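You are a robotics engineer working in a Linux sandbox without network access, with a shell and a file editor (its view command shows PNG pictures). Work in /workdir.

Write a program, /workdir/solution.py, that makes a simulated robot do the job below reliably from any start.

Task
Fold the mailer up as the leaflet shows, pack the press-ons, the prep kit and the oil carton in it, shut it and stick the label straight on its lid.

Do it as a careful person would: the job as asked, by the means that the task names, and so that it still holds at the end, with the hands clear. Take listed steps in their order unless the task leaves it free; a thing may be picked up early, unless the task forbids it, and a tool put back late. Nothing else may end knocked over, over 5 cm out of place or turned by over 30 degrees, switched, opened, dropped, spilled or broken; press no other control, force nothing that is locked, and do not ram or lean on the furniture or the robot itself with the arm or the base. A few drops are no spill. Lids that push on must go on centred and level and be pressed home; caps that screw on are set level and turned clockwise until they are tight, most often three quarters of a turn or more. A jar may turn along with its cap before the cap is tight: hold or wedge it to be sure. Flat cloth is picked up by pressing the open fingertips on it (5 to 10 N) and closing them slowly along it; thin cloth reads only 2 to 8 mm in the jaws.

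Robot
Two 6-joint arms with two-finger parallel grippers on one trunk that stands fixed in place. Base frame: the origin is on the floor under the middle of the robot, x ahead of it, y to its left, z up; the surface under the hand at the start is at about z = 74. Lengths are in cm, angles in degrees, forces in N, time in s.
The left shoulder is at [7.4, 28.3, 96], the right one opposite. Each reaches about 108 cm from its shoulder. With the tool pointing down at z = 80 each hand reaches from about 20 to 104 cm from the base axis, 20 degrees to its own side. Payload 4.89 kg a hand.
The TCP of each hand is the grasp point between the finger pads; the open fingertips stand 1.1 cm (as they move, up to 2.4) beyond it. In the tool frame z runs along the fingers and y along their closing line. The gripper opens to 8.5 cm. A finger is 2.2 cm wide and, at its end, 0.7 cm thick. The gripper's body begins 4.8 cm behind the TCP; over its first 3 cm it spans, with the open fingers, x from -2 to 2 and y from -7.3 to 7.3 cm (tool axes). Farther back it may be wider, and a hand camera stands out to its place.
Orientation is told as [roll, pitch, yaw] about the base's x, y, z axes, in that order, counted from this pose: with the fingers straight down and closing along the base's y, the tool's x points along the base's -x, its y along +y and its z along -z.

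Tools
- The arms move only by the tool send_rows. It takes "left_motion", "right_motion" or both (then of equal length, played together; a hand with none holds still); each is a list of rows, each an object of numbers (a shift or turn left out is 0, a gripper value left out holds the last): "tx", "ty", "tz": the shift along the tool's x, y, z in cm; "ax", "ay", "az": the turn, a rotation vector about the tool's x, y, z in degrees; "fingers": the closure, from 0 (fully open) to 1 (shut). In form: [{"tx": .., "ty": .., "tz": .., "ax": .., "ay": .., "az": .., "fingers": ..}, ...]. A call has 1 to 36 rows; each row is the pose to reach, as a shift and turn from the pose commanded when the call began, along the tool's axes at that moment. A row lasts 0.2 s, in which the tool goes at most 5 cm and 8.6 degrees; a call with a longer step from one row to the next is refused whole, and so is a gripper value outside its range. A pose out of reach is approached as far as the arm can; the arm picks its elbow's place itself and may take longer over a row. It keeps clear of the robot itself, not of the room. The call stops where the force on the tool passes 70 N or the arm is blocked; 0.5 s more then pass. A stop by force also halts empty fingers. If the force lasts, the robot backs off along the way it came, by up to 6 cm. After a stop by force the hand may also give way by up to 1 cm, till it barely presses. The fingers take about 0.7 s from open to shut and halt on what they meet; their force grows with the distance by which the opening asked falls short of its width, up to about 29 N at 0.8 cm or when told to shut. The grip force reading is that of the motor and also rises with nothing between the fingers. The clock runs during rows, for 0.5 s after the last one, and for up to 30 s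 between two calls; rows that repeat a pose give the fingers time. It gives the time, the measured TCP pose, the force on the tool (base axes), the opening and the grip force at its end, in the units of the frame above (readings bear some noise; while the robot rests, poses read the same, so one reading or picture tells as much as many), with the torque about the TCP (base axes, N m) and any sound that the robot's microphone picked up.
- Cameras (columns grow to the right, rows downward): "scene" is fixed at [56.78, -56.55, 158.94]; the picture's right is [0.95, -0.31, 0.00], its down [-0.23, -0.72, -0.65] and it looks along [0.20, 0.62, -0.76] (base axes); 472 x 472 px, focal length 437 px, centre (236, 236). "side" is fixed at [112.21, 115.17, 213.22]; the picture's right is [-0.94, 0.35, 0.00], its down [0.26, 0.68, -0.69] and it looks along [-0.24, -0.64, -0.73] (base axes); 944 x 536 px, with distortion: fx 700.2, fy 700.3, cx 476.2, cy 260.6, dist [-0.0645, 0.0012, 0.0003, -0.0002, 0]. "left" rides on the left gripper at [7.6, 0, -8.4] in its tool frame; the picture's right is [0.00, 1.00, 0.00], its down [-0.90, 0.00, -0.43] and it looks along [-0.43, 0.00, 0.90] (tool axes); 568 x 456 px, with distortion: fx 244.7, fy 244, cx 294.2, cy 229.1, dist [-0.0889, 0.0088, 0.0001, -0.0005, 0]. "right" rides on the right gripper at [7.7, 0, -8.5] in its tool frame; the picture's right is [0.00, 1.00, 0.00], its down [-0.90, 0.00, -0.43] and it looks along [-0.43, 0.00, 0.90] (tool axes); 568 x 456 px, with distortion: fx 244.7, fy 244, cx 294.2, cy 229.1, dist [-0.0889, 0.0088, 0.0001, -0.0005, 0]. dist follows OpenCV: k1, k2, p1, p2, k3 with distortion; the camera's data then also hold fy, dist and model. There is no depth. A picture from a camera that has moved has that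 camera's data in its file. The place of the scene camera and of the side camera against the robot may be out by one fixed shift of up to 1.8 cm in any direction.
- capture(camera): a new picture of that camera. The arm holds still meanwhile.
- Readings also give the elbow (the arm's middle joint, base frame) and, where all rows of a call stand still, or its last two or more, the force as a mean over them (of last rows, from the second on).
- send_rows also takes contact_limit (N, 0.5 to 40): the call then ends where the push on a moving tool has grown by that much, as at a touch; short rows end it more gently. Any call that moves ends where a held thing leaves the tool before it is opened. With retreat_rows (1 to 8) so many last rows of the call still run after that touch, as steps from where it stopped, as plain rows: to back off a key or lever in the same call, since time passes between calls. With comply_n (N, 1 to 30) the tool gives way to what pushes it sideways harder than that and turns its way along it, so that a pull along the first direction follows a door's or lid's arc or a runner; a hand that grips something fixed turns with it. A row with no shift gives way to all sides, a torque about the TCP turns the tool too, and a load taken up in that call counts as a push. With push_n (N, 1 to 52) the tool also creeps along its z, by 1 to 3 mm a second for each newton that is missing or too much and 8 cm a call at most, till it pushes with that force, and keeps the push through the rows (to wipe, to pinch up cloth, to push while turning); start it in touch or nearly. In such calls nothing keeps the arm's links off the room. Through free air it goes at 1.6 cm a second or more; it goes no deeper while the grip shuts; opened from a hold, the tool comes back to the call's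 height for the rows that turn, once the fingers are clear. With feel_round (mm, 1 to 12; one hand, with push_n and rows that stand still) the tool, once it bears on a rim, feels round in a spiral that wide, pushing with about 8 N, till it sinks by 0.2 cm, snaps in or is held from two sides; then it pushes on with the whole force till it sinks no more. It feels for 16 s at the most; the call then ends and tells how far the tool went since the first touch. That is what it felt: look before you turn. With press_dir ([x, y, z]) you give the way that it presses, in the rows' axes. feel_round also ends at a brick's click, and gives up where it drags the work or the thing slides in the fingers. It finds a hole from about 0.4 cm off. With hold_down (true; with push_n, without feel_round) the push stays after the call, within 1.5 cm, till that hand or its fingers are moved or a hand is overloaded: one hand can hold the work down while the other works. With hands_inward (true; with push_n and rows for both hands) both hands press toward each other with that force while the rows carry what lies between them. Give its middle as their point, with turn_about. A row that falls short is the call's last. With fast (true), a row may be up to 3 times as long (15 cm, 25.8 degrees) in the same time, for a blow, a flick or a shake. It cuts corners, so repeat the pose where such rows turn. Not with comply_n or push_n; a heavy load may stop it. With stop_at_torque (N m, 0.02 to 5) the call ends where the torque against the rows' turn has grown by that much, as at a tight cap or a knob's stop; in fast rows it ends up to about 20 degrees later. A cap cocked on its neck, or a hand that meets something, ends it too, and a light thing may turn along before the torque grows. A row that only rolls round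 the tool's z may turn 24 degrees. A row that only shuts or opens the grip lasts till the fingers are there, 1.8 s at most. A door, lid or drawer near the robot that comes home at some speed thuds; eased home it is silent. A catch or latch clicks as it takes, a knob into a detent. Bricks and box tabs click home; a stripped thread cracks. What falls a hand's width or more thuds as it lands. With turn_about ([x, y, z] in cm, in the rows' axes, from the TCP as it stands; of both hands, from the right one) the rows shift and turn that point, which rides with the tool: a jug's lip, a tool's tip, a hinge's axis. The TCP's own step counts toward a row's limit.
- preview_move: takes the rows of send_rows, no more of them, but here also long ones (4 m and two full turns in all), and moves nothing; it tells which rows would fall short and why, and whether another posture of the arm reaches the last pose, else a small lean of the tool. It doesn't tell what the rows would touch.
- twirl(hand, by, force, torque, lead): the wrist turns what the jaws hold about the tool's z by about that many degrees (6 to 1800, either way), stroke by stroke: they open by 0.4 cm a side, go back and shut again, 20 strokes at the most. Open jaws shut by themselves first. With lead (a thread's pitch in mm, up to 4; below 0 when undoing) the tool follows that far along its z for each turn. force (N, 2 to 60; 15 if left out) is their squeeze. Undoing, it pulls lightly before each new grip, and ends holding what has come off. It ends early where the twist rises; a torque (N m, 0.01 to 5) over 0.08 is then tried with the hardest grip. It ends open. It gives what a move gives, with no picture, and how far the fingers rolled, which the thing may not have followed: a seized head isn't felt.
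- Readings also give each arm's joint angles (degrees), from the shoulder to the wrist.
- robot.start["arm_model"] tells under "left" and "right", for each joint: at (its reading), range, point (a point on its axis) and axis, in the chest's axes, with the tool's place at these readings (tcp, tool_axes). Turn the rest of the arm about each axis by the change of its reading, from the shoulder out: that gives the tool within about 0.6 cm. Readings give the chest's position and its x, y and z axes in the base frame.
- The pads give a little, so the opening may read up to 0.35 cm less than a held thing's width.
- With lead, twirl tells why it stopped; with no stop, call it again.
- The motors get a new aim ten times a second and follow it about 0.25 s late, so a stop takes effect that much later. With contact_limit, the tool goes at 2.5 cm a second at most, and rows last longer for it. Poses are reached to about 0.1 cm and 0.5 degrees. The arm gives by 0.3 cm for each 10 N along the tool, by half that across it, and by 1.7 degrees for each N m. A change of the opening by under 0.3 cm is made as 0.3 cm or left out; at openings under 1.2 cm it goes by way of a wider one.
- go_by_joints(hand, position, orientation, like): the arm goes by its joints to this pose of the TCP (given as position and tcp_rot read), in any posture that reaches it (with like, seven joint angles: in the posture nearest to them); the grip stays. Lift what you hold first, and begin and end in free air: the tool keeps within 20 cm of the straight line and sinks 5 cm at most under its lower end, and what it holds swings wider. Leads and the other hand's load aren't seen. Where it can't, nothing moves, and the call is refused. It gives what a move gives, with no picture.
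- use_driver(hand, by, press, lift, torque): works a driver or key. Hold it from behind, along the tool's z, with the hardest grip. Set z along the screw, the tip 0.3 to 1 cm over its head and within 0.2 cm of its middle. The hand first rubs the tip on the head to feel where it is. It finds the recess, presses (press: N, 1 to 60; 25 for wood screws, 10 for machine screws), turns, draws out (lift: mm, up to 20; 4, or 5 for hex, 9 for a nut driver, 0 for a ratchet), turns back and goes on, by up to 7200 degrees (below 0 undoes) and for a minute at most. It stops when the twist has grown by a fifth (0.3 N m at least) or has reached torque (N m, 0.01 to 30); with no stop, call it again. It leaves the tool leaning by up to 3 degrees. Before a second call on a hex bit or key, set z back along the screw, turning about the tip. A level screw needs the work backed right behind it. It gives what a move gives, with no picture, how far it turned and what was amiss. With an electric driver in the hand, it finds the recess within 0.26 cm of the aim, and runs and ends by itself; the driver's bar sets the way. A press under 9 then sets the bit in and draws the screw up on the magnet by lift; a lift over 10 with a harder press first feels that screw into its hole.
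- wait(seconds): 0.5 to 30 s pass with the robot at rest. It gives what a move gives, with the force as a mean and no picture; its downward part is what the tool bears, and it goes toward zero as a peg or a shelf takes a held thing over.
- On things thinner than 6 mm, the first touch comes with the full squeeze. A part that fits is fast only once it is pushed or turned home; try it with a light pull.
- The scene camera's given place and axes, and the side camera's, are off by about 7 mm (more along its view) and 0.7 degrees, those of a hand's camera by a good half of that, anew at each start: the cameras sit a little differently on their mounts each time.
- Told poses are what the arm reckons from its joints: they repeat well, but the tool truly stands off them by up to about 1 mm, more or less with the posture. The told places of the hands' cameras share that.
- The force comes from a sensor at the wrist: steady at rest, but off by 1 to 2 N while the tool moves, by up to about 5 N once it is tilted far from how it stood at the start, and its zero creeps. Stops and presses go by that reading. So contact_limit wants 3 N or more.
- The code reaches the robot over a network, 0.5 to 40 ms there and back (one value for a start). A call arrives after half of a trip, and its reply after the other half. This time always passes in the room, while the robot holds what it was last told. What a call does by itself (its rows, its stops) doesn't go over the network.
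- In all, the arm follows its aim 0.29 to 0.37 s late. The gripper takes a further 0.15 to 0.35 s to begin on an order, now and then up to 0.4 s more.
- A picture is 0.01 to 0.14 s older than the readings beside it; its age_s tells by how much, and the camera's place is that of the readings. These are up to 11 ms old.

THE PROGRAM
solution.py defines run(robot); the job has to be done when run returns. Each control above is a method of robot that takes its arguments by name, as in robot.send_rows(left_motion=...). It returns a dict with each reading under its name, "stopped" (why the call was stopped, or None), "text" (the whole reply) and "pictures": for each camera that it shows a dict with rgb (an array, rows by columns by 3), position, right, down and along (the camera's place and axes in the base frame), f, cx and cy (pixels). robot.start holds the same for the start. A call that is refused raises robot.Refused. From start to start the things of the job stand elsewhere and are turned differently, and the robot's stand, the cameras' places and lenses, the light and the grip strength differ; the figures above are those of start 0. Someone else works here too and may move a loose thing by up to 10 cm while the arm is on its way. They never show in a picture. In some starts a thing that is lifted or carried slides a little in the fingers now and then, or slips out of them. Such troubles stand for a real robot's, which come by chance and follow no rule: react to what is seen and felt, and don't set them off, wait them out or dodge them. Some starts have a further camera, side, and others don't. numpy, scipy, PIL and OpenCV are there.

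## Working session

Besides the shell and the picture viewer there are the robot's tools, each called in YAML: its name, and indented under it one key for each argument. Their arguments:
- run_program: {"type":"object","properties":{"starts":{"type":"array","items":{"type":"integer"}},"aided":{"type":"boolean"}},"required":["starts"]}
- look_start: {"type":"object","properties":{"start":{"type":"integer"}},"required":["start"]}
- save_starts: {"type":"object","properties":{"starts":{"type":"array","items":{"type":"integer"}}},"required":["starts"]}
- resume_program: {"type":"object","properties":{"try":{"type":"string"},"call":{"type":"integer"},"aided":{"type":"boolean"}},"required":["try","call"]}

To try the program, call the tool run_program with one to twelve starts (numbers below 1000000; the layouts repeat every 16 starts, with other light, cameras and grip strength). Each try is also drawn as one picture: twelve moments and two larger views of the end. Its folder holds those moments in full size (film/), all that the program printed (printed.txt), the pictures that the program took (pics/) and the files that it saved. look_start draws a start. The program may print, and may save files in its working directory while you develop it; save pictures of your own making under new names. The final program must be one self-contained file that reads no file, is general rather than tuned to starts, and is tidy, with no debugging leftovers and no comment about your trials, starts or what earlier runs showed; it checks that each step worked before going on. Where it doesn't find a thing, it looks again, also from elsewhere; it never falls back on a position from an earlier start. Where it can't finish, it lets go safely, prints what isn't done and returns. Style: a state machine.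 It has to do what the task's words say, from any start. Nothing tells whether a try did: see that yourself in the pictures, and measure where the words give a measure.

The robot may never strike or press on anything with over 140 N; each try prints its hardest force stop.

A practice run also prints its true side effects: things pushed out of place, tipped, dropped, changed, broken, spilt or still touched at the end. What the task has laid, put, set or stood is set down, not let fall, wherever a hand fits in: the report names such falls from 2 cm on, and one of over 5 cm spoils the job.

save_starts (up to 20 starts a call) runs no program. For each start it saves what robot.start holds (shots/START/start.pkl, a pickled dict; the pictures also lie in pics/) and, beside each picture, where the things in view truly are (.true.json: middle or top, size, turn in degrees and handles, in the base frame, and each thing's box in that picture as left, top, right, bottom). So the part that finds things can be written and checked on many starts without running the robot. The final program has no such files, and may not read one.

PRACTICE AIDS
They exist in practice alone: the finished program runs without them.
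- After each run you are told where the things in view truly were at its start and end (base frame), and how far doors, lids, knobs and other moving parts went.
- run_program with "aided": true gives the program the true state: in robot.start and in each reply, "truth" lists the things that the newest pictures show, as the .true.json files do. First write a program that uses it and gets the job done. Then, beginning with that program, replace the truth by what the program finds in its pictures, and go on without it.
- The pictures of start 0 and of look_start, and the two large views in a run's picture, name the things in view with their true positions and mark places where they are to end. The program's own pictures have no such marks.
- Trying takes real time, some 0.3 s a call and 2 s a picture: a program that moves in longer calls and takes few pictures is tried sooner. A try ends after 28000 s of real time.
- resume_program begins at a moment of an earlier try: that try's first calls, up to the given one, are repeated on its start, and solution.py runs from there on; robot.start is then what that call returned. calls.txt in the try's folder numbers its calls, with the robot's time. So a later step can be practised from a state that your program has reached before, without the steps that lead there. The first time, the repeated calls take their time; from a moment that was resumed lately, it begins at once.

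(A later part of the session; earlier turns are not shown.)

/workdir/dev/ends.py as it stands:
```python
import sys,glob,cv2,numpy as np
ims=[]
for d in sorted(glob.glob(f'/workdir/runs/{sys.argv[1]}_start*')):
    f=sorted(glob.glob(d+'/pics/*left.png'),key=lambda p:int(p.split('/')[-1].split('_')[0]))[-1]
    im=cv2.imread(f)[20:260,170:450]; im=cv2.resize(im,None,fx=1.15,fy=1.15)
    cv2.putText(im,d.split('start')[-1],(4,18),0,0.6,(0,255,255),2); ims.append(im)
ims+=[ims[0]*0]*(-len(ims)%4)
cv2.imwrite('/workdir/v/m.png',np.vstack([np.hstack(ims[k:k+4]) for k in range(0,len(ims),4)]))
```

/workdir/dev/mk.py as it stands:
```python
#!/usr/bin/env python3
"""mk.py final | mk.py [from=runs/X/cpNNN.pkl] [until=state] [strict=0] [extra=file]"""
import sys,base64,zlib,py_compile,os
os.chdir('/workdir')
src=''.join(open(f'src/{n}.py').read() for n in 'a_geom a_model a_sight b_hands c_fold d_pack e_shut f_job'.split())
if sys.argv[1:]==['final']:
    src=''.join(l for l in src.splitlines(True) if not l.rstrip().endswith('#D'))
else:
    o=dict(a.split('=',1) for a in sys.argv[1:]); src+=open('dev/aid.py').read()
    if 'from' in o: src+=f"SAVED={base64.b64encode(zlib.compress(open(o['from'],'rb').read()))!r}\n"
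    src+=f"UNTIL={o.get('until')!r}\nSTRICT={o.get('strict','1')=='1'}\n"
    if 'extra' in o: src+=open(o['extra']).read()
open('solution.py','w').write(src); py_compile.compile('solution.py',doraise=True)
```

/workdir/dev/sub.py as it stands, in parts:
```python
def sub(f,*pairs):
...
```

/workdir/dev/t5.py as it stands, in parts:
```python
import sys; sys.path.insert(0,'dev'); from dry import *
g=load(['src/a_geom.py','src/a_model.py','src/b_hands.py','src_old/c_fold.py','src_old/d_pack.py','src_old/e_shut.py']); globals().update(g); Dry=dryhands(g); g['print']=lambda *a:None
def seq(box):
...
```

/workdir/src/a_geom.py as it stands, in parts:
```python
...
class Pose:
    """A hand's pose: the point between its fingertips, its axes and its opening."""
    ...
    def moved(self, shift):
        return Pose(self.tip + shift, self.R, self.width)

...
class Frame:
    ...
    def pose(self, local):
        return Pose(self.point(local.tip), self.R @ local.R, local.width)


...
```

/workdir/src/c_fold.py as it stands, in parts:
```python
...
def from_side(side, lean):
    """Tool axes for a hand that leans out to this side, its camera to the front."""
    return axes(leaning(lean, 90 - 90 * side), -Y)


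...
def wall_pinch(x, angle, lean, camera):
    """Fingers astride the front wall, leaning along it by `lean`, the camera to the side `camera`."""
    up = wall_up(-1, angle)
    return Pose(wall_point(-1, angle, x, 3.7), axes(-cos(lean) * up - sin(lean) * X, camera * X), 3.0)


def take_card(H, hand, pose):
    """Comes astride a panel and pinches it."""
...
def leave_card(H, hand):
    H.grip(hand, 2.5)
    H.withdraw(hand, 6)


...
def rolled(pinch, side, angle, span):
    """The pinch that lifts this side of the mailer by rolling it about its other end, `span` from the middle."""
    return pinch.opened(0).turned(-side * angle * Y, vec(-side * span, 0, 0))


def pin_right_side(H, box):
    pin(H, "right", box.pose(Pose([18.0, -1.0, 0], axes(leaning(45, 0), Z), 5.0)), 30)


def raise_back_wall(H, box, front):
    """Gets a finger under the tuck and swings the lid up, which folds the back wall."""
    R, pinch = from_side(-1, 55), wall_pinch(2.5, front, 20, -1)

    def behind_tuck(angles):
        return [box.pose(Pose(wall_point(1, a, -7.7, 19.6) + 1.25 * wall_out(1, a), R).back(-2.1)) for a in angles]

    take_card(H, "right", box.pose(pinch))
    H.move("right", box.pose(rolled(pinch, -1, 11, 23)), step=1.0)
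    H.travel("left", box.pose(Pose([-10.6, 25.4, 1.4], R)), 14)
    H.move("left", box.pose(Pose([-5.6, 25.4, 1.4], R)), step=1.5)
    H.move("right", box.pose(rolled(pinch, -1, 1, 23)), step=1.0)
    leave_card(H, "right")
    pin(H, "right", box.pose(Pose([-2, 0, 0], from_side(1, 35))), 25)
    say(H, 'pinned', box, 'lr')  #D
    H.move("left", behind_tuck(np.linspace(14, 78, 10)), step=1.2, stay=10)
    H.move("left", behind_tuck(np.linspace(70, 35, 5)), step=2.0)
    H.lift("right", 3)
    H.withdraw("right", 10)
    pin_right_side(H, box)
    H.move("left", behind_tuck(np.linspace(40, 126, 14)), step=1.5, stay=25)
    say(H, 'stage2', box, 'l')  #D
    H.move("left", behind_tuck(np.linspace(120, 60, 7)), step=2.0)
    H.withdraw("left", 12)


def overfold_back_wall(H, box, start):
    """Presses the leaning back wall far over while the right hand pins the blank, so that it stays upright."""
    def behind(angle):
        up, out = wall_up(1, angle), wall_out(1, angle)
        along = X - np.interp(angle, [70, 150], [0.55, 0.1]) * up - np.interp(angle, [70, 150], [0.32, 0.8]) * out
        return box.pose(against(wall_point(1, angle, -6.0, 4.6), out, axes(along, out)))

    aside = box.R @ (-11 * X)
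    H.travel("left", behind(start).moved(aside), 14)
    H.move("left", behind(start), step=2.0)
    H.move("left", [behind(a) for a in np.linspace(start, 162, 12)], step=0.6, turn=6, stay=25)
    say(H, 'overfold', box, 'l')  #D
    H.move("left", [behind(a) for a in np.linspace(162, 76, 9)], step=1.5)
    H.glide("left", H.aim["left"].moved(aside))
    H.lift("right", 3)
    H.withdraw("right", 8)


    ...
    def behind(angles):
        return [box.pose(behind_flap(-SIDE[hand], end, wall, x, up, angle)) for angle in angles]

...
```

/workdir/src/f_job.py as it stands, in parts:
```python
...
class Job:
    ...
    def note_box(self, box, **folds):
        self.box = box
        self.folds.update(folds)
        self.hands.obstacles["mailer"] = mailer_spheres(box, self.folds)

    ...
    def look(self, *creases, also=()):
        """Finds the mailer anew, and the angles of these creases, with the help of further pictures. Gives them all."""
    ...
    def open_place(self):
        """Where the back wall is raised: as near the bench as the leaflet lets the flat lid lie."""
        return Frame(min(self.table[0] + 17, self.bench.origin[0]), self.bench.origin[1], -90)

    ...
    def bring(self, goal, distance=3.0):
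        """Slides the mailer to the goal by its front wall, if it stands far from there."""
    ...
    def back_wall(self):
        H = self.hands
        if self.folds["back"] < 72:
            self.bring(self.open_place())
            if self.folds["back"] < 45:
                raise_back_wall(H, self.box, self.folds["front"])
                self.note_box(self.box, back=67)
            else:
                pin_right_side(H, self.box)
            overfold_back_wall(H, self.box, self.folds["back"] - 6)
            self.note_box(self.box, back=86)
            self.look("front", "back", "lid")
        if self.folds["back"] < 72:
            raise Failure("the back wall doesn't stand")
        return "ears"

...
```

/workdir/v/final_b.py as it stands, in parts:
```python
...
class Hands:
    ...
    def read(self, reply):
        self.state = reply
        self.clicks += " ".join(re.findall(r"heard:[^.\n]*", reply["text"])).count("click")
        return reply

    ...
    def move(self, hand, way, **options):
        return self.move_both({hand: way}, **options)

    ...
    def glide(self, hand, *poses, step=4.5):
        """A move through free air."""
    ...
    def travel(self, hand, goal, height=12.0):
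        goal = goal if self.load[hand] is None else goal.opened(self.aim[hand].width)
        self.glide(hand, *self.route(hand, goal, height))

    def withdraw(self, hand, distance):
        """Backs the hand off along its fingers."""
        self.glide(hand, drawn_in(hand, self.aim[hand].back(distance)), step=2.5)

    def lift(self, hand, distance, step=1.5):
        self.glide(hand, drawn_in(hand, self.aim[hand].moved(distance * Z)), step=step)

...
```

```bash
cd /workdir && python dev/ends.py 068 && cat dev/aid.py | head -150
```

```text
import pickle, base64, zlib
TRUTH, LAST, NCALL, RAW, DUMPS = {}, {}, [0], [], [0]
STRICT, UNTIL, SAVED = True, None, None
def _note(o):
    t = o.get('truth')
    if t:
        t = t['things'] if isinstance(t, dict) else t
        for x in TRUTH.values(): x['fresh'] = False
        for x in t: TRUTH[x['name']] = dict(x, fresh=True)
class Counted:
    def __init__(s, robot): s.r = robot; s.start = robot.start; s.Refused = robot.Refused; _note(robot.start)
    def __getattr__(s, name):
        def call(**k):
            o = getattr(s.r, name)(**k); NCALL[0] += 1; _note(o)
            st = o.get('stopped')
            if st and not ('changed by' in st and 'contact_limit' in k) and 'left the tool' not in st: print('   STOP', NCALL[0], st[8:200])
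            m = re.search(r"heard:[^.\n]*", o.get('text', ''))
            if m: print('   SOUND', NCALL[0], m.group(0))
            if name == 'capture': RAW.append((k['camera'], o['pictures'][k['camera']])); del RAW[:-14]
            return o
        return call
def short(n):
    n = n.split()[1:]
    return n[0] if len(n) == 1 else ''.join(w[0] for w in n)
KEY = {'front': 'fw', 'back': 'bw', 'lid': 'lid', 'tuck': 'tf', **{f'{s} {p}': s[0] + k for s in SIDE for p, k in (('front ear', 'fe'), ('back ear', 'be'), ('wing', 'lw'), ('outer', 'ow'), ('top', 'wt'), ('inner', 'iw'))}}
def ang(n): return next((x['now'] for x in TRUTH.values() if 'now' in x and short(x['name']) == n), np.nan)
def say(H, tag, M=None, hands='', only=None):
    out = f" [{tag}] c{NCALL[0]} "
    for h in [h for h in SIDE if h[0] in hands]:
        tip, F = H.pose(h).tip, np.array(H.state[h + '_ft_force'], float)
        if M: tip, F = M.local(tip), F @ M.R
        out += f"{h[0].upper()}{np.round(tip, 1).tolist()} F{np.round(F).astype(int).tolist()} w{H.width(h):.2f} ".replace(', ', ',')
    m = TRUTH.get('mailer')
    if m and M and m['fresh']: out += f"off{np.round(M.local(m['centre'])[:2], 1).tolist()}{wrap(m['yaw'] - M.yaw):.0f} ".replace(', ', ',')
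    a = [f"{short(x['name'])}={x['now']:.0f}" for x in TRUTH.values() if 'now' in x and x['fresh'] and (short(x['name']) in only.split() if only else abs(x['now']) > 3 and abs(x['now'] - 90) > 3)]
    print(out + ' '.join(sorted(a)))
def snap(H, *cams):
    for c in cams: H.robot.capture(camera=c)
def err(F, name, per=360):
    t = TRUTH.get(name)
    if not t or F is None: return '?'
    return f"({F.origin[0] - t['centre'][0]:.2f},{F.origin[1] - t['centre'][1]:.2f},{wrap(F.yaw - t['yaw'], per):.1f}{'' if t['fresh'] else ' old'})"
def dump(job, kind, n, **more):
    DUMPS[0] += 1
    pickle.dump(dict(raw=RAW[-n:], mounts=job.mounts, box=job.box and job.box.values, folds=dict(job.folds), truth=TRUTH, **more), open(f'{kind}{NCALL[0]:03d}.pkl', 'wb'))
def seen(job, views, creases):
    print(f" look c{NCALL[0]} {np.round(job.box.values, 1)} err{err(job.box, 'mailer')} q{LAST['quality']:.2f}", *[f"{c}={job.folds[c]:.0f}/{ang(KEY[c]):.0f}" for c in creases])
    dump(job, 'look', len(views), creases=creases)
def seen_all(job, views):
    print(' table', np.round(job.table), 'bench', job.bench.values, 'box', np.round(job.box.values), err(job.box, 'mailer'), *[err(p, n, 180) for n, p in job.goods.items()], err(job.label, 'label'), 'leaflet', np.round(job.leaflet.values))
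    dump(job, 'all', len(views))
def seen_good(job, name):
    t = TRUTH.get(name)
    if name in job.packed and t: print(f"  {name} lies", np.round(job.box.local(t['centre']), 1), round(wrap(t['yaw'] - job.box.yaw)), t['tilt'], t['foot_top_z'])
    else: print(f"  {name} c{NCALL[0]}", np.round(job.goods[name].values), err(job.goods[name], name, 180)); dump(job, 'good', 1, name=name)
def seen_held(job, name):
    job.view('right'); t = TRUTH.get(name)
    if t: print(f"  {name} held", np.round(job.box.local(t['centre']), 1), round(wrap(t['yaw'] - job.box.yaw)), t['tilt'])
    p = job.hands.pose('left'); dump(job, 'held', 1, name=name, hand=(p.tip, p.R, p.width))
def seen_label(job, views=None, held=None):
    t = TRUTH.get('label')
    print('  label', err(job.label, 'label'), t and (np.round(job.box.local(t['centre']), 2), round(wrap(t['yaw'] - job.box.yaw)), t['tilt'], t['foot_top_z']), views and (np.round(LAST['values'], 2), LAST['quality']))
    p = job.hands.pose('right'); dump(job, 'label', 1, hand=(p.tip, p.R, p.width))
def freeze(o):
    if isinstance(o, Frame): return ('Frame', o.values)
    if isinstance(o, Pose): return ('Pose', o.tip, o.R, o.width)
    return {k: freeze(v) for k, v in o.items()} if isinstance(o, dict) else o
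def thaw(o):
    if isinstance(o, tuple) and o and isinstance(o[0], str): return Frame(*o[1]) if o[0] == 'Frame' else Pose(*o[1:]) if o[0] == 'Pose' else o
    return {k: thaw(v) for k, v in o.items()} if isinstance(o, dict) else o
def checkpoint(job, state, unsure):
    H = job.hands
    print(f"== {state} c{NCALL[0]} t={H.state['clock']:.0f}")
    pickle.dump((state, unsure, NCALL[0], freeze({k: v for k, v in job.__dict__.items() if k != 'hands'}), freeze({k: v for k, v in H.__dict__.items() if k not in ('robot', 'state')})), open(f'cp{NCALL[0]:03d}.pkl', 'wb'))
    return state != UNTIL
def restore(job, state, unsure):
    job.hands.robot = Counted(job.hands.robot)
    if SAVED:
        state, unsure, NCALL[0], a, b = pickle.loads(zlib.decompress(base64.b64decode(SAVED)))
        job.__dict__.update(thaw(a)); job.hands.__dict__.update(thaw(b))
    return job, state, unsure
import builtins
LOG = []
def print(*a, end='\n'):
    t = ' '.join(map(str, a)) + end
    with open('log.txt', 'a') as f: f.write(t)
    if not t.startswith((' ', '==')): builtins.print(f'c{NCALL[0]}', t[:260], end='' if len(t) <= 260 else '\n')

import sys
_move_both = Hands.move_both
def _watched(H, ways, *a, **k):
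    f, names = sys._getframe(1), []
    while f and len(names) < 2:
        if f.f_code.co_name not in ('move', 'glide', 'grip', 'touch', 'push', 'hold_down', 'withdraw', 'lift', 'pin', 'come_down', 'move_both', '_watched'): names.append(f.f_code.co_name)
        f = f.f_back
    for h, w in ways.items():
        w = [w] if isinstance(w, Pose) else list(w)
        S = [spheres(h, p) for p in w]
        g = {n: min(gap(s, b) for s in S) for n, b in H.obstacles.items() if n != 'mailer'}
        if 'peel_label' in names: g.pop('feeder')
        if h == 'left' and ({'pick', 'set_down', 'fetch'} & set(names)): g = {n: v for n, v in g.items() if n not in GOODS}
        g['table'] = min(min((s[12:, 2] - 6 - TABLE).min() if len(s) > 12 else 9, (s[4:12, 2] - s[4:12, 3] - TABLE).min() + 1) for s in S if True) if 'raise_front_wall' not in names else 9
        g['reach'] = min(reach_margin(h, p) for p in w) / 3
        g['other'] = min(gap(s, spheres(OTHER[h], H.aim[OTHER[h]])) for s in S) + 1 if len(ways) == 1 else 9
        low = {n: round(float(v), 1) for n, v in g.items() if v < (0.5 if n == 'table' else 1.0)}
        if low: print(f'   CLOSE c{NCALL[0]} {h} {"<".join(names)} {low}')
    return _move_both(H, ways, *a, **k)
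Hands.move_both = _watched
```

View /workdir/v/m.png

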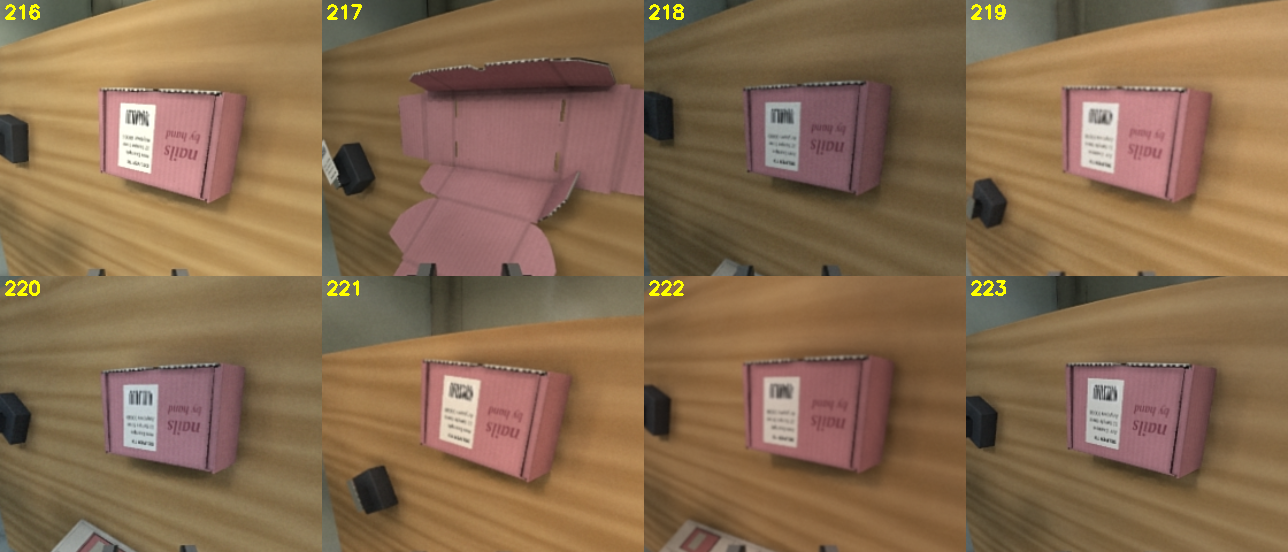

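```bash
cd /workdir && ls runs/068_start216 runs/068_start216/film && cat runs/068_start216/printed.txt; for r in 069 070 071; do echo == $r; cat runs/${r}_start217/log.txt | cut -c1-220 | tail -30; done
```

```text
runs/068_start216:
calls.txt
film
film.png
pics
printed.txt
solution.py

runs/068_start216/film:
00_0s.png
01_43s.png
02_69s.png
03_108s.png
04_163s.png
05_209s.png
06_293s.png
07_373s.png
08_525s.png
09_732s.png
10_814s.png
11_932s.png
The mailer is folded, packed, shut and labelled.
== 069
== survey c0 t=0
 table [ 46. -64.  65.] bench [ 62.5   1.  -90. ] box [72. -7. 33.] (0.07,0.01,-0.5) (0.13,0.07,-0.7) (0.20,0.01,0.4) (-0.07,-0.20,-0.7) (-0.10,0.34,-0.1) leaflet [104.   8. -89.]
== make room c22 t=37
  press-ons c24 [ 66.  33. 127.] (0.15,-0.03,-0.6)
 [down -0.33] c31 L[52.5,40.1,74.5] F[0,1,0] w5.21 
  oil carton c35 [ 86.  34. 166.] (0.24,-0.01,0.2)
 [down -0.03] c42 L[86.6,38.0,74.3] F[0,0,1] w1.95 
 look c48 [72.1 -7.  32.4] err(0.07,0.00,-0.6) q0.89
== turn blank c48 t=80
   STOP 54 in row 36 (left hand): the force on the tool passed its limit at 70 N (the readings are from after the stop); the commanded pose is now the measured one
turn blank: stopped in row 36 (left hand): the force on the tool passed its limit at 70 N (the readings are from after the stop); the commanded pose is now the measured one
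 [failed] c54 L[16.0,9.0,0.6] F[1,1,0] w0.00 R[-11.8,0.1,0.8] F[1,1,0] w0.00 off[-11.3,5.9]-63 
== 070
== 071cat: runs/070_start217/log.txt: No such file or directory
cat: runs/071_start217/log.txt: No such file or directory
```

```bash
cd /workdir && ls runs/068_start216/pics | tr '\n' ' '; cat dev/mont.py
```

```text
000_left.json 000_left.png 000_right.json 000_right.png 000_scene.json 000_scene.png 000_side.json 000_side.png 003_left.json 003_left.png 004_right.json 004_right.png 008_left.json 008_left.png 009_right.json 009_right.png 013_left.json 013_left.png 014_right.json 014_right.png 016_left.json 016_left.png 019_left.json 019_left.png 023_right.json 023_right.png 026_right.json 026_right.png 030_left.json 030_left.png 044_left.json 044_left.png 058_left.json 058_left.png 074_left.json 074_left.png 075_right.json 075_right.png 089_left.json 089_left.png 090_right.json 090_right.png 104_left.json 104_left.png 105_right.json 105_right.png 117_left.json 117_left.png 118_right.json 118_right.png 139_left.json 139_left.png 140_right.json 140_right.png 151_left.json 151_left.png 152_right.json 152_right.png 193_left.json 193_left.png 194_right.json 194_right.png 217_left.json 217_left.png 218_right.json 218_right.png 241_left.json 241_left.png 242_right.json 242_right.png 274_left.json 274_left.png 275_right.json 275_right.png 300_left.json 300_left.png 301_right.json 301_right.png 303_left.json 303_left.png 318_left.json 318_left.png 319_right.json 319_right.png 322_left.json 322_left.png 336_left.json 336_left.png 337_right.json 337_right.png 339_left.json 339_left.png 354_left.json 354_left.png 355_right.json 355_right.png 371_left.json 371_left.png 372_right.json 372_right.png 388_left.json 388_left.png 389_right.json 389_right.png 411_right.json 411_right.png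 414_left.json 414_left.png 415_right.json 415_right.png 417_right.json 417_right.png 425_left.json 425_left.png 454_left.json 454_left.png 455_right.json 455_right.png import sys
from PIL import Image, ImageDraw
def mont(files, out, cols=3, scale=1.0, labels=True):
    ims=[Image.open(f).convert('RGB') for f in files]
    w=int(max(i.width for i in ims)*scale); h=int(max(i.height for i in ims)*scale)
    rows=(len(ims)+cols-1)//cols
    W=Image.new('RGB',(w*cols,h*rows))
    for k,(i,f) in enumerate(zip(ims,files)):
        i=i.resize((int(i.width*scale),int(i.height*scale)),Image.LANCZOS)
        if labels: ImageDraw.Draw(i).text((3,3),f.split('/')[-1],fill=(255,255,0))
        W.paste(i,((k%cols)*w,(k//cols)*h))
    W.save(out)
if __name__=='__main__':
    mont(sys.argv[4:],sys.argv[1],int(sys.argv[2]),float(sys.argv[3]))
```

```bash
cd /workdir && P=runs/068_start216/pics; python dev/mont.py v/m.png 3 0.8 $P/336_left.png $P/354_left.png $P/355_right.png $P/371_left.png $P/388_left.png $P/389_right.png
```

```text
(no output)
```

View /workdir/v/m.png

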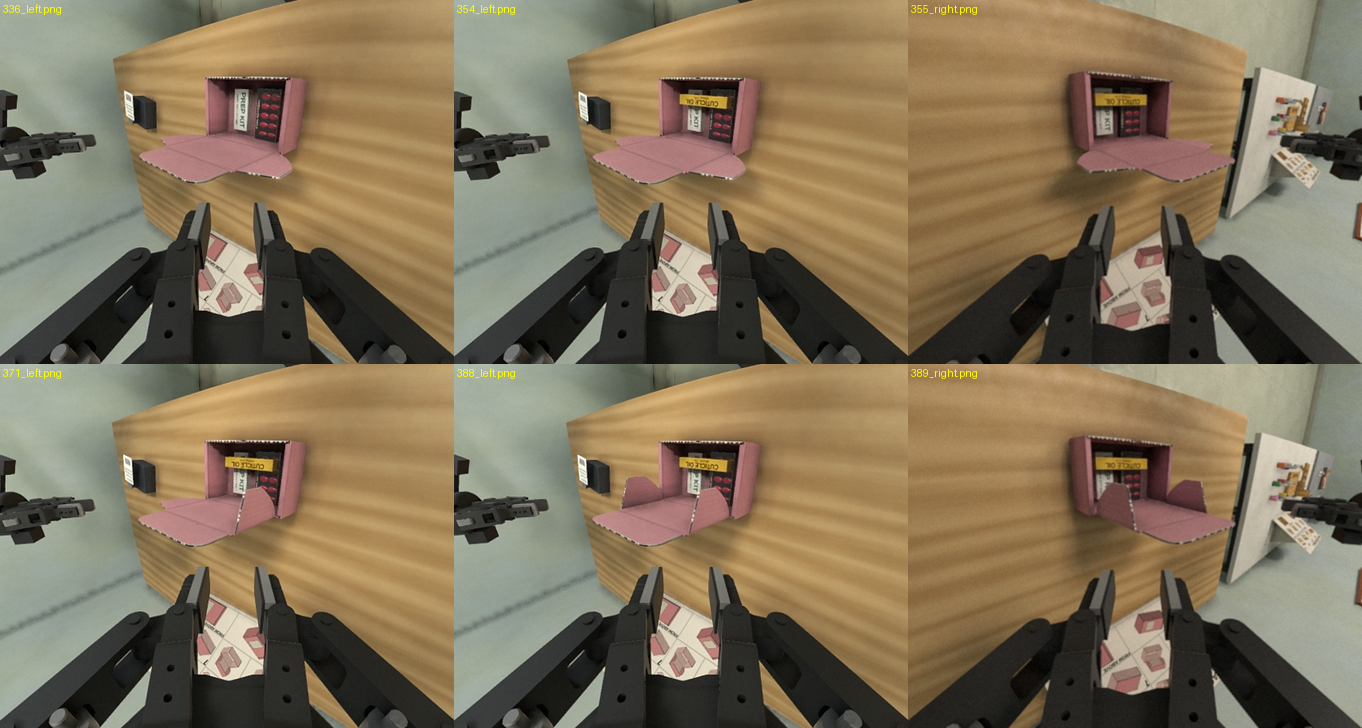

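```bash
cd /workdir && for d in runs/056_start11[2-9] runs/056_start12* runs/047_start4[46]; do echo "## $d"; awk '/^== turn blank/{f=1} /^== front wall/{f=0} f' $d/log.txt | grep -E "dragged|look|STOP" | sed -E "s/'left': //; s/'right': //" | cut -c1-150; done 2>/dev/null | head -150
```

```text
## runs/056_start112
 [dragged 9/9 {(-12.5, 0), (19.5, 0)}] c65 L[59.5,9.7,74.7] F[7,1,12] w0.00 R[64.4,-21.9,74.6] F[3,7,12] w0.00 
 look c70 [ 66.2   1.1 -90.4] err(-0.01,0.13,-0.4) q0.94
 [dragged 3/3 {(-19.5, 0), (19.5, 0)}] c76 L[63.4,19.1,74.7] F[6,2,11] w0.00 R[63.5,-20.0,74.8] F[6,3,12] w0.00 
 look c81 [ 64.4  -0.  -90.2] err(-0.06,0.17,-0.2) q0.91
## runs/056_start113
 [dragged 7/7 {(-12.5, 0), (19.5, 0)}] c86 L[54.6,15.5,74.8] F[-7,0,14] w0.00 R[55.0,-16.6,74.5] F[8,0,10] w0.00 
 look c91 [ 58.6   3.6 -69.6] err(-0.05,0.01,-0.6) q0.91
 [dragged 7/7 {(-19.5, 0), (19.5, 0)}] c97 L[56.1,22.0,74.8] F[-5,3,12] w0.00 R[49.7,-16.5,74.5] F[9,-1,13] w0.00 
 look c102 [ 57.    2.2 -84.4] err(-0.06,0.04,-0.4) q0.92
 [dragged 3/3 {(-19.5, 0), (19.5, 0)}] c108 L[54.6,22.7,74.8] F[1,-4,12] w0.00 R[52.8,-16.2,74.8] F[5,-3,9] w0.00 
 look c113 [ 55.1   2.9 -88.9] err(-0.05,-0.08,0.1) q0.92
## runs/056_start114
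 [dragged 10/10 {(-19.5, 0), (19.5, 0)}] c69 L[61.2,22.4,74.5] F[3,-2,5] w0.00 R[61.5,-16.7,74.7] F[4,-3,12] w0.00 
 look c74 [ 65.2  -0.2 -93.3] err(0.03,-0.01,-0.3) q0.92
## runs/056_start115
 [dragged 11/11 {(-19.5, 0), (19.5, 0)}] c66 L[44.7,23.5,74.5] F[3,-6,11] w0.00 R[44.7,-15.6,74.8] F[4,-2,10] w0.00 
 look c71 [ 47.6   0.7 -82.8] err(0.00,0.03,0.2) q0.92
 [dragged 4/4 {(-12.5, 0), (19.5, 0)}] c77 L[44.1,18.0,74.8] F[2,-3,11] w0.00 R[42.3,-14.0,74.8] F[4,-4,12] w0.00 
 look c82 [ 44.4   4.7 -89.1] err(-0.00,0.09,-0.1) q0.92
## runs/056_start116
 [dragged 10/10 {(-19.5, 0), (12.5, 0)}] c65 L[55.2,27.0,74.5] F[1,-8,12] w0.00 R[50.5,-4.5,74.8] F[3,-4,11] w0.00 
 look c70 [ 56.4   2.9 -92.2] err(0.04,0.09,-0.2) q0.92
## runs/056_start117
 [dragged 9/9 {(-19.5, 0), (12.5, 0)}] c54 L[44.5,20.6,74.5] F[5,-2,11] w0.00 R[44.4,-11.7,74.8] F[2,-4,13] w0.00 
 look c59 [  52.    -1.1 -126.7] err(-0.08,0.06,0.3) q0.91
 [dragged 8/8 {(-19.5, 0), (12.5, 0)}] c65 L[44.5,20.6,74.5] F[6,-2,11] w0.00 R[44.1,-11.6,74.8] F[-4,-4,12] w0.00 
 look c70 [  50.3   -0.6 -119.9] err(-0.11,0.11,0.1) q0.92
 [dragged 7/8 {(-12.5, 0), (12.5, 0)}] c76 L[41.3,14.0,74.8] F[4,1,11] w0.00 R[43.7,-11.1,74.8] F[-2,-4,13] w0.00 
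 look c81 [  46.4    1.2 -103.8] err(-0.14,0.04,0.2) q0.91
 [dragged 5/5 {(-12.5, 0), (12.5, 0)}] c87 L[41.9,13.4,74.8] F[6,2,13] w0.00 R[44.5,-11.5,74.8] F[-4,1,13] w0.00 
 look c92 [ 45.1   1.2 -94. ] err(-0.12,-0.01,0.0) q0.93
## runs/056_start118
 [dragged 8/8 {(-19.5, 0), (19.5, 0)}] c65 L[52.3,25.5,74.8] F[2,-7,12] w0.00 R[52.3,-13.7,74.7] F[5,-6,13] w0.00 
 look c70 [ 54.6   3.3 -91.4] err(0.04,-0.20,-0.4) q0.91
## runs/056_start119
 [dragged 12/12 {(-19.5, 0), (19.5, 0)}] c66 L[59.5,22.3,74.5] F[5,-7,12] w0.00 R[62.3,-16.7,74.7] F[2,-4,12] w0.00 
 look c71 [ 66.9  -0.5 -98.8] err(-0.07,-0.07,0.2) q0.92
 [dragged 4/4 {(-19.5, 0), (19.5, 0)}] c77 L[60.5,19.7,74.5] F[-2,-1,6] w0.00 R[63.8,-19.4,74.8] F[0,-4,13] w0.00 
 look c82 [ 64.9   0.1 -93.5] err(-0.04,-0.04,-0.5) q0.90
## runs/056_start120
 [dragged 15/21 {(0, -9), (0, 18)}] c65 L[44.7,17.4,74.8] F[4,2,12] w0.00 R[66.7,1.5,74.7] F[-2,-6,12] w0.00 
 look c70 [  56.2   12.6 -157.3] err(-0.01,-0.10,-0.3) q0.95
 [dragged 13/13 {(-19.5, 0), (0, 18)}] c77 L[49.7,33.6,74.8] F[2,0,11] w0.00 R[67.7,14.1,74.7] F[-1,-6,12] w0.00 
 look c82 [  49.5   16.6 -104.9] err(-0.07,-0.17,0.1) q0.93
 [dragged 5/5 {(-19.5, 0), (19.5, 0)}] c88 L[47.4,32.2,74.8] F[3,4,11] w0.00 R[52.2,-6.7,74.8] F[-5,-1,10] w0.00 
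 look c93 [ 49.6  14.3 -91.2] err(-0.06,-0.15,-0.2) q0.90
## runs/056_start121
 [dragged 21/22 {(0, 26.5), (12.5, 0)}] c44 L[81.0,2.0,74.5] F[0,7,11] w0.00 R[56.0,-13.1,74.8] F[4,-1,11] w0.00 
 look c49 [ 56.7  -8.3 -25.9] err(0.04,-0.09,0.1) q0.92
 [dragged 12/12 {(0, 18), (19.5, 0)}] c55 L[72.3,0.2,74.8] F[-1,5,12] w0.00 R[54.5,-19.7,74.7] F[5,-4,11] w0.00 
 look c60 [ 53.6  -5.  -65.7] err(-0.02,-0.03,-0.7) q0.89
 [dragged 8/8 {(0, 9), (19.5, 0)}] c66 L[63.3,0.6,74.8] F[-2,0,12] w0.00 R[50.8,-16.8,74.7] F[4,-6,11] w0.00 
 look c71 [ 53.8  -1.8 -78.2] err(-0.01,0.02,-0.2) q0.88
 [dragged 4/4 {(-19.5, 0), (19.5, 0)}] c77 L[56.3,20.3,74.8] F[-5,-1,11] w0.00 R[52.6,-18.6,74.8] F[3,-4,10] w0.00 
 look c82 [ 54.2  -0.5 -87.4] err(-0.02,-0.11,-0.4) q0.90
## runs/056_start122
 [dragged 11/12 {(-12.5, 0), (19.5, 0)}] c65 L[45.8,24.2,74.7] F[3,-3,10] w0.00 R[50.3,-7.7,74.7] F[-2,-6,11] w0.00 
 look c70 [ 50.9  10.4 -91.7] err(-0.07,0.02,0.3) q0.92
 [dragged 3/3 {(-19.5, 0), (19.5, 0)}] c76 L[48.3,29.4,74.8] F[4,1,12] w0.00 R[48.8,-9.7,74.8] F[3,-1,11] w0.00 
 look c81 [ 49.5  10.  -90.7] err(-0.03,0.04,0.3) q0.90
## runs/056_start123
 [dragged 12/12 {(-19.5, 0), (19.5, 0)}] c65 L[57.3,22.3,74.5] F[4,-6,11] w0.00 R[58.9,-16.7,74.8] F[0,-4,12] w0.00 
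 look c70 [ 62.1  -1.5 -97.9] err(-0.02,0.13,0.1) q0.88
 [dragged 4/4 {(-19.5, 0), (19.5, 0)}] c76 L[57.4,20.2,74.7] F[5,0,11] w0.00 R[59.9,-19.0,74.8] F[-3,-5,11] w0.00 
 look c81 [ 60.2   0.2 -91.3] err(0.03,0.18,0.7) q0.82
## runs/047_start44
   STOP 65 in row 4 (right hand): the force on the tool passed its limit at 70 N (the readings are from after the stop); the commanded pose is now the
 look c76 [56.6 -0.3 93.3] err(-0.07,0.05,0.3) q0.94
 look c80 [56.6 -0.3 93.3] err(-0.07,0.03,0.3) q0.92
 [dragged 12/31 {(0, -9), (-19.5, 0)}] c86 L[56.2,16.2,74.7] F[4,-2,11] w0.00 R[71.0,0.4,74.8] F[1,-5,11] w0.00 
 look c91 [ 54.3   8.6 133.3] err(-0.06,0.08,0.3) q0.93
 [dragged 13/24 {(0, -9), (0, 18)}] c97 L[44.3,20.5,74.7] F[5,3,13] w0.00 R[55.3,-4.3,74.8] F[-4,-4,11] w0.00 
 look c102 [ 52.1  13.1 172.1] err(-0.19,0.14,0.1) q0.87
 [dragged 17/18 {(-19.5, 0), (0, 26.5)}] c109 L[46.3,29.8,74.7] F[4,0,10] w0.00 R[70.8,7.8,74.8] F[0,-6,10] w0.00 
 look c114 [  43.9   14.2 -115.1] err(-0.14,0.02,-0.1) q0.91
 [dragged 5/8 {(-19.5, 0), (12.5, 0)}] c120 L[45.4,30.2,74.7] F[3,3,11] w0.00 R[43.0,-1.7,74.8] F[-4,2,11] w0.00 
 look c125 [  44.2   11.8 -102.2] err(-0.13,-0.02,-0.2) q0.90
 [dragged 5/5 {(0, 9), (19.5, 0)}] c131 L[53.2,10.0,74.7] F[0,-1,13] w0.00 R[46.1,-10.2,74.8] F[-5,2,11] w0.00 
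 look c136 [ 44.5  11.3 -98.8] err(-0.13,0.04,0.2) q0.91
 [dragged 4/4 {(0, 9), (19.5, 0)}] c142 L[53.3,10.1,74.7] F[3,1,13] w0.00 R[45.3,-10.0,74.8] F[-5,2,10] w0.00 
 look c147 [ 44.4  11.  -96.1] err(-0.11,0.06,-0.1) q0.93
 [dragged 3/3 {(0, 9), (19.5, 0)}] c153 L[53.2,10.1,74.7] F[4,0,11] w0.00 R[45.0,-9.9,74.8] F[-5,2,11] w0.00 
 look c158 [ 44.4  10.8 -94.8] err(-0.14,0.08,0.2) q0.94
## runs/047_start46
 [dragged 19/43 {(12.5, 0), (-12.5, 0)}] c66 L[45.5,29.8,74.8] F[5,0,9] w0.00 R[61.5,10.5,74.8] F[-3,-5,12] w0.00 
 look c71 [ 57.6  18.  126.9] err(0.10,-0.01,-0.1) q0.94
 [dragged 14/25 {(0, -9), (0, 18)}] c77 L[45.9,29.0,74.8] F[5,2,12] w0.00 R[56.8,4.2,74.8] F[-5,-4,11] w0.00 
 look c82 [ 54.6  22.3 169.6] err(0.05,0.03,-0.4) q0.95
 [dragged 18/18 {(-19.5, 0), (0, 26.5)}] c89 L[44.7,36.6,74.8] F[5,1,10] w0.00 R[71.4,16.9,74.8] F[-1,-6,11] w0.00 
 look c94 [  44.    21.6 -110.8] err(0.05,-0.01,0.2) q0.90
 [dragged 5/7 {(-19.5, 0), (12.5, 0)}] c100 L[44.9,36.7,74.8] F[6,3,12] w0.00 R[44.4,4.6,74.8] F[-4,2,11] w0.00 
 look c105 [ 44.5  18.3 -97.1] err(0.05,-0.02,-0.1) q0.93
 [dragged 3/3 {(0, 9), (19.5, 0)}] c111 L[53.7,17.0,74.8] F[1,2,11] w0.00 R[45.8,-3.0,74.8] F[-6,2,11] w0.00 
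 look c116 [ 44.9  17.6 -93.4] err(0.05,-0.00,-0.4) q0.95
```

```bash
cd /workdir && for d in runs/056_start1*; do echo "## $d"; awk '/^== back wall/{f=1} /^== ears/{f=0} f' $d/log.txt | grep -vE "CLOSE|==" | cut -c1-170; done | head -70
```

```text
## runs/056_start112
 [pinned] c112 L[-5.6,25.3,1.4] F[0,0,0] w0.00 R[-1.9,0.1,0.4] F[0,-2,24] w0.00 off[0.6,0.1]-3 bw=7 fw=72 lid=5
 [stage2] c122 L[-6.1,-4.8,15.5] F[-2,0,2] w0.00 off[0.8,0.2]-4 lid=7 rwt=3
 [overfold] c128 L[-6.1,2.2,3.6] F[2,7,25] w0.00 off[0.9,0.4]-5 bw=153 lbe=-42 rbe=-46
 look c136 [ 65.1  -0.7 -94.4] err(-0.04,0.18,0.6) q0.83 front=71/72 back=90/90 lid=-1/0
## runs/056_start113
 look c142 [ 63.    3.  -90.4] err(0.00,-0.03,-0.4) q0.91 front=72/72 back=-0/-0
 [pinned] c154 L[-5.6,25.4,1.3] F[-1,1,0] w0.00 R[-2.0,0.0,0.4] F[2,-3,26] w0.00 off[0.4,0.3]-2 bw=7 fw=72 lid=5
 [stage2] c164 L[-6.0,-4.7,15.5] F[0,1,1] w0.00 off[0.5,0.2]-3 lid=6
 [overfold] c170 L[-6.1,2.4,3.6] F[-1,8,25] w0.00 off[1.0,0.6]-4 lbe=-42 rbe=-46
 look c178 [ 63.6   2.1 -94.1] err(-0.04,0.12,-0.1) q0.85 front=72/72 back=90/93 lid=-1/0
## runs/056_start114
 [pinned] c105 L[-5.7,25.4,1.5] F[-2,3,-3] w0.00 R[-1.9,0.0,0.3] F[0,-3,24] w0.00 off[0.5,0.1]-2 bw=7 fw=72 lid=5
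 [stage2] c115 L[-6.0,-4.7,15.7] F[-2,2,-2] w0.00 off[0.5,0.0]-2 lid=7
 [overfold] c121 L[-6.0,2.0,3.3] F[1,7,16] w0.00 off[0.6,-0.2]-2 bw=152 lbe=-42 rbe=-43
 look c129 [ 65.3  -0.7 -94.6] err(0.01,0.11,0.4) q0.85 front=71/72 back=88/89 lid=1/1
## runs/056_start115
 look c111 [ 52.9   4.  -89.5] err(-0.07,0.00,0.5) q0.91 front=72/72 back=0/-0
 [pinned] c123 L[-5.6,25.3,1.4] F[-2,3,-1] w0.00 R[-2.0,0.0,0.4] F[1,-8,26] w0.00 off[0.5,0.2]-3 bw=7 fw=72 lid=5
 [stage2] c133 L[-5.9,-4.7,15.6] F[-1,3,0] w0.00 off[0.5,0.1]-3 lid=6
 [overfold] c139 L[-6.1,2.4,3.6] F[-2,10,29] w0.00 off[1.2,0.5]-5 lbe=-40 rbe=-44
 look c147 [ 53.3   3.  -93.5] err(-0.06,0.05,0.5) q0.82 front=71/72 back=89/92 lid=-1/0
## runs/056_start116
 look c99 [ 63.5   5.  -90. ] err(0.04,0.04,0.0) q0.92 front=73/73 back=0/-0
 [pinned] c111 L[-5.6,25.4,1.4] F[0,2,-1] w0.00 R[-2.0,0.1,0.4] F[2,-4,26] w0.00 off[0.3,0.1]-2 bw=7 fw=73 lid=5
 [stage2] c121 L[-5.9,-4.7,15.4] F[1,2,0] w0.00 off[0.3,-0.0]-2 lid=6
 [overfold] c127 L[-6.0,2.0,3.3] F[2,6,18] w0.00 off[0.3,-0.2]-2 bw=152 lbe=-43 rbe=-44
 look c135 [ 63.4   4.7 -91.5] err(0.10,0.04,0.5) q0.84 front=72/73 back=89/89 lid=1/1
## runs/056_start117
 look c121 [ 52.5   1.  -90.2] err(-0.06,-0.00,-0.2) q0.93 front=71/72 back=0/-0
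 [pinned] c133 L[-5.6,25.4,1.4] F[1,-2,1] w0.00 R[-2.0,0.0,0.3] F[-1,-3,26] w0.00 off[0.4,0.1]-3 bw=7 fw=72 lid=5
 [stage2] c143 L[-6.1,-4.6,15.7] F[1,-2,2] w0.00 off[0.5,-0.0]-3 lid=6
 [overfold] c149 L[-6.0,2.2,3.3] F[2,4,25] w0.00 off[0.6,-0.0]-3 bw=152 lbe=-41 rbe=-44
 look c157 [ 52.4   0.5 -92.5] err(-0.11,0.09,0.5) q0.88 front=71/72 back=89/89 lid=-0/0
## runs/056_start118
 look c99 [ 63.1   3.  -89.9] err(0.12,-0.22,0.1) q0.92 front=72/72 back=-0/-0
 [pinned] c111 L[-5.6,25.4,1.5] F[3,0,-1] w0.00 R[-2.0,-0.0,0.3] F[1,-5,25] w0.00 off[0.2,0.1]-2 bw=8 fw=73 lid=6
 [stage2] c121 L[-6.1,-4.6,15.5] F[4,0,0] w0.00 off[0.2,-0.0]-2 lid=7
 [overfold] c127 L[-5.9,2.1,3.3] F[5,6,18] w0.00 off[0.2,-0.1]-2 bw=153 lbe=-44 rbe=-46
 look c135 [ 63.1   2.6 -91.7] err(0.07,-0.22,0.3) q0.81 front=72/73 back=90/89 lid=-1/1
## runs/056_start119
 [pinned] c113 L[-5.6,25.4,1.4] F[3,0,-2] w0.00 R[-2.0,0.0,0.3] F[0,-8,26] w0.00 off[0.4,0.4]-3 bw=7 fw=72 lid=5
 [stage2] c123 L[-6.0,-4.7,15.5] F[1,1,0] w0.00 off[0.6,0.4]-4 lid=6 rwt=3
 [overfold] c129 L[-6.3,2.3,3.7] F[3,9,24] w0.00 off[0.7,0.7]-4 lbe=-41 rbe=-46
 look c137 [ 65.8  -0.6 -97.4] err(-0.03,0.09,-0.4) q0.84 front=71/72 back=90/90 lid=-0/-0
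## runs/056_start120
 look c122 [ 58.1  13.9 -90.3] err(-0.04,-0.11,-0.3) q0.91 front=71/71 back=1/-0
 [pinned] c134 L[-5.6,25.3,1.4] F[-2,-2,1] w0.00 R[-2.0,0.0,0.3] F[3,-5,26] w0.00 off[0.2,0.0]-2 bw=8 fw=72 lid=6
 [stage2] c144 L[-5.9,-4.7,15.5] F[-1,-1,3] w0.00 off[0.3,-0.1]-2 lid=6
 [overfold] c150 L[-6.0,2.2,3.2] F[1,5,22] w0.00 off[0.2,-0.2]-2 bw=152 lbe=-43 rbe=-45
 look c158 [ 57.8  13.6 -92.2] err(-0.05,-0.09,-0.2) q0.85 front=71/72 back=89/89 lid=1/1
## runs/056_start121
 look c111 [ 62.5   0.  -90. ] err(0.02,-0.10,-0.0) q0.91 front=72/72 back=1/-0
 [pinned] c123 L[-5.7,25.4,1.4] F[-1,2,0] w0.00 R[-2.0,0.1,0.4] F[3,-6,24] w0.00 off[0.3,0.2]-2 bw=8 fw=72 lid=5
 [stage2] c133 L[-5.9,-4.6,15.4] F[0,1,1] w0.00 off[0.4,0.1]-2 lid=6
 [overfold] c139 L[-6.0,2.2,3.3] F[3,8,19] w0.00 off[0.3,-0.0]-2 bw=152 lbe=-43 rbe=-45
 look c147 [ 62.4  -0.3 -92.3] err(-0.06,-0.05,-0.3) q0.88 front=71/72 back=90/89 lid=-0/1
## runs/056_start122
 look c110 [ 57.6  10.1 -89.8] err(-0.02,-0.04,0.2) q0.90 front=72/72 back=0/-0
 [pinned] c122 L[-5.5,25.4,1.3] F[0,0,-2] w0.00 R[-2.0,0.0,0.4] F[2,-5,24] w0.00 off[0.5,0.2]-2 bw=7 fw=73 lid=5
 [stage2] c132 L[-5.8,-4.7,15.5] F[1,0,0] w0.00 off[0.5,0.0]-2 lid=6
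 [overfold] c138 L[-6.1,2.2,3.4] F[2,7,23] w0.00 off[0.8,0.1]-3 bw=152 lbe=-41 rbe=-44
 look c146 [ 57.6   9.5 -92.5] err(-0.10,0.18,-0.5) q0.82 front=72/73 back=90/89 lid=-1/0
## runs/056_start123
 look c110 [ 65.1   0.  -89.4] err(0.06,0.13,0.6) q0.88 front=73/73 back=0/-0
 [pinned] c122 L[-5.6,25.4,1.5] F[0,2,1] w0.00 R[-2.0,0.0,0.4] F[1,-4,26] w0.00 off[0.5,0.1]-3 bw=7 fw=73 lid=5
 [stage2] c132 L[-6.0,-4.8,15.4] F[1,1,2] w0.00 off[0.5,-0.1]-3 lid=7
 [overfold] c138 L[-6.0,2.1,3.2] F[1,5,19] w0.00 off[0.5,-0.3]-2 bw=152 lbe=-42 rbe=-42
 look c146 [ 64.8  -0.4 -90.5] err(0.03,0.15,0.5) q0.78 front=72/73 back=88/88 lid=1/1
```

```bash
cd /workdir && cp -r src v/src_bak3 && cat > /tmp/e.py <<'EOF'
exec(open('dev/sub.py').read())
sub('c_fold.py',
('''def raise_back_wall(H, box, front):
    """Gets a finger under the tuck and swings the lid up, which folds the back wall."""
    R, pinch = from_side(-1, 55), wall_pinch(2.5, front, 20, -1)
''','''def unpin_right(H):
    H.lift("right", 3)
    H.withdraw("right", 10)


def raise_back_wall(H, box, front, slope):
    """Gets a finger under the tuck and swings the lid up from its `slope`, which folds the back wall."""
    R, pinch, start = from_side(-1, 55), wall_pinch(2.5, front, 20, -1), max(slope - 8, 14)
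'''),
('''    take_card(H, "right", box.pose(pinch))
    H.move("right", box.pose(rolled(pinch, -1, 11, 23)), step=1.0)
    H.travel("left", box.pose(Pose([-10.6, 25.4, 1.4], R)), 14)
    H.move("left", box.pose(Pose([-5.6, 25.4, 1.4], R)), step=1.5)
    H.move("right", box.pose(rolled(pinch, -1, 1, 23)), step=1.0)
    leave_card(H, "right")
''','''    if slope < 20:
        take_card(H, "right", box.pose(pinch))
        H.move("right", box.pose(rolled(pinch, -1, 11, 23)), step=1.0)
        H.travel("left", box.pose(Pose([-10.6, 25.4, 1.4], R)), 14)
        H.move("left", box.pose(Pose([-5.6, 25.4, 1.4], R)), step=1.5)
        H.move("right", box.pose(rolled(pinch, -1, 1, 23)), step=1.0)
        leave_card(H, "right")
    else:
        H.travel("left", behind_tuck([start])[0].moved(box.R @ (-5 * X)), 14)
        H.move("left", behind_tuck([start]), step=1.5)
'''),
('np.linspace(14, 78, 10)','np.linspace(start, 78, 10)'),
('''    H.lift("right", 3)
    H.withdraw("right", 10)
    pin_right_side(H, box)
''','''    unpin_right(H)
    pin_right_side(H, box)
'''),
('''    H.withdraw("left", 12)

''','''    H.withdraw("left", 12)
    unpin_right(H)

'''),
('''    aside = box.R @ (-11 * X)
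    H.travel("left", behind(start).moved(aside), 14)
    H.move("left", behind(start), step=2.0)
''','''    aside, past_ear = box.R @ (-11 * X), box.R @ (1.5 * Y)
    pin_right_side(H, box)
    H.travel("left", behind(start).moved(aside + past_ear), 14)
    H.move("left", [behind(start).moved(past_ear), behind(start)], step=2.0)
'''),
('''    H.glide("left", H.aim["left"].moved(aside))
    H.lift("right", 3)
    H.withdraw("right", 8)
''','''    H.glide("left", H.aim["left"].moved(aside + past_ear))
    unpin_right(H)
'''))
sub('f_job.py',
('''        if self.folds["back"] < 72:
            self.bring(self.open_place())
            if self.folds["back"] < 45:
                raise_back_wall(H, self.box, self.folds["front"])
                self.note_box(self.box, back=67)
            else:
                pin_right_side(H, self.box)
            overfold_back_wall(H, self.box, self.folds["back"] - 6)
''','''        if self.folds["back"] < 80:
            self.bring(self.open_place())
        if self.folds["back"] < 58:
            raise_back_wall(H, self.box, self.folds["front"], self.folds["back"] + self.folds["lid"] * 2 / 3)
            self.note_box(self.box, back=67)
            self.look("front", "back", "lid")
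        if 58 <= self.folds["back"] < 80:
            overfold_back_wall(H, self.box, max(self.folds["back"] - 6, 61))
'''))
EOF
cat dev/sub.py; python /tmp/e.py && python dev/mk.py until=ears strict=0 && echo ok
```

```text
def sub(f,*pairs):
    f='/workdir/src/'+f if '/' not in f else f
    s=open(f).read()
    for p in pairs:
        if len(p)==3:
            a,e,b=p; assert s.count(a)==1,(f,a,s.count(a)); i=s.index(a); j=s.index(e,i+1); s=s[:i]+b+s[j:]
        else:
            a,b=p; assert s.count(a)==1,(f,a,s.count(a)); s=s.replace(a,b)
    open(f,'w').write(s)
ok
```

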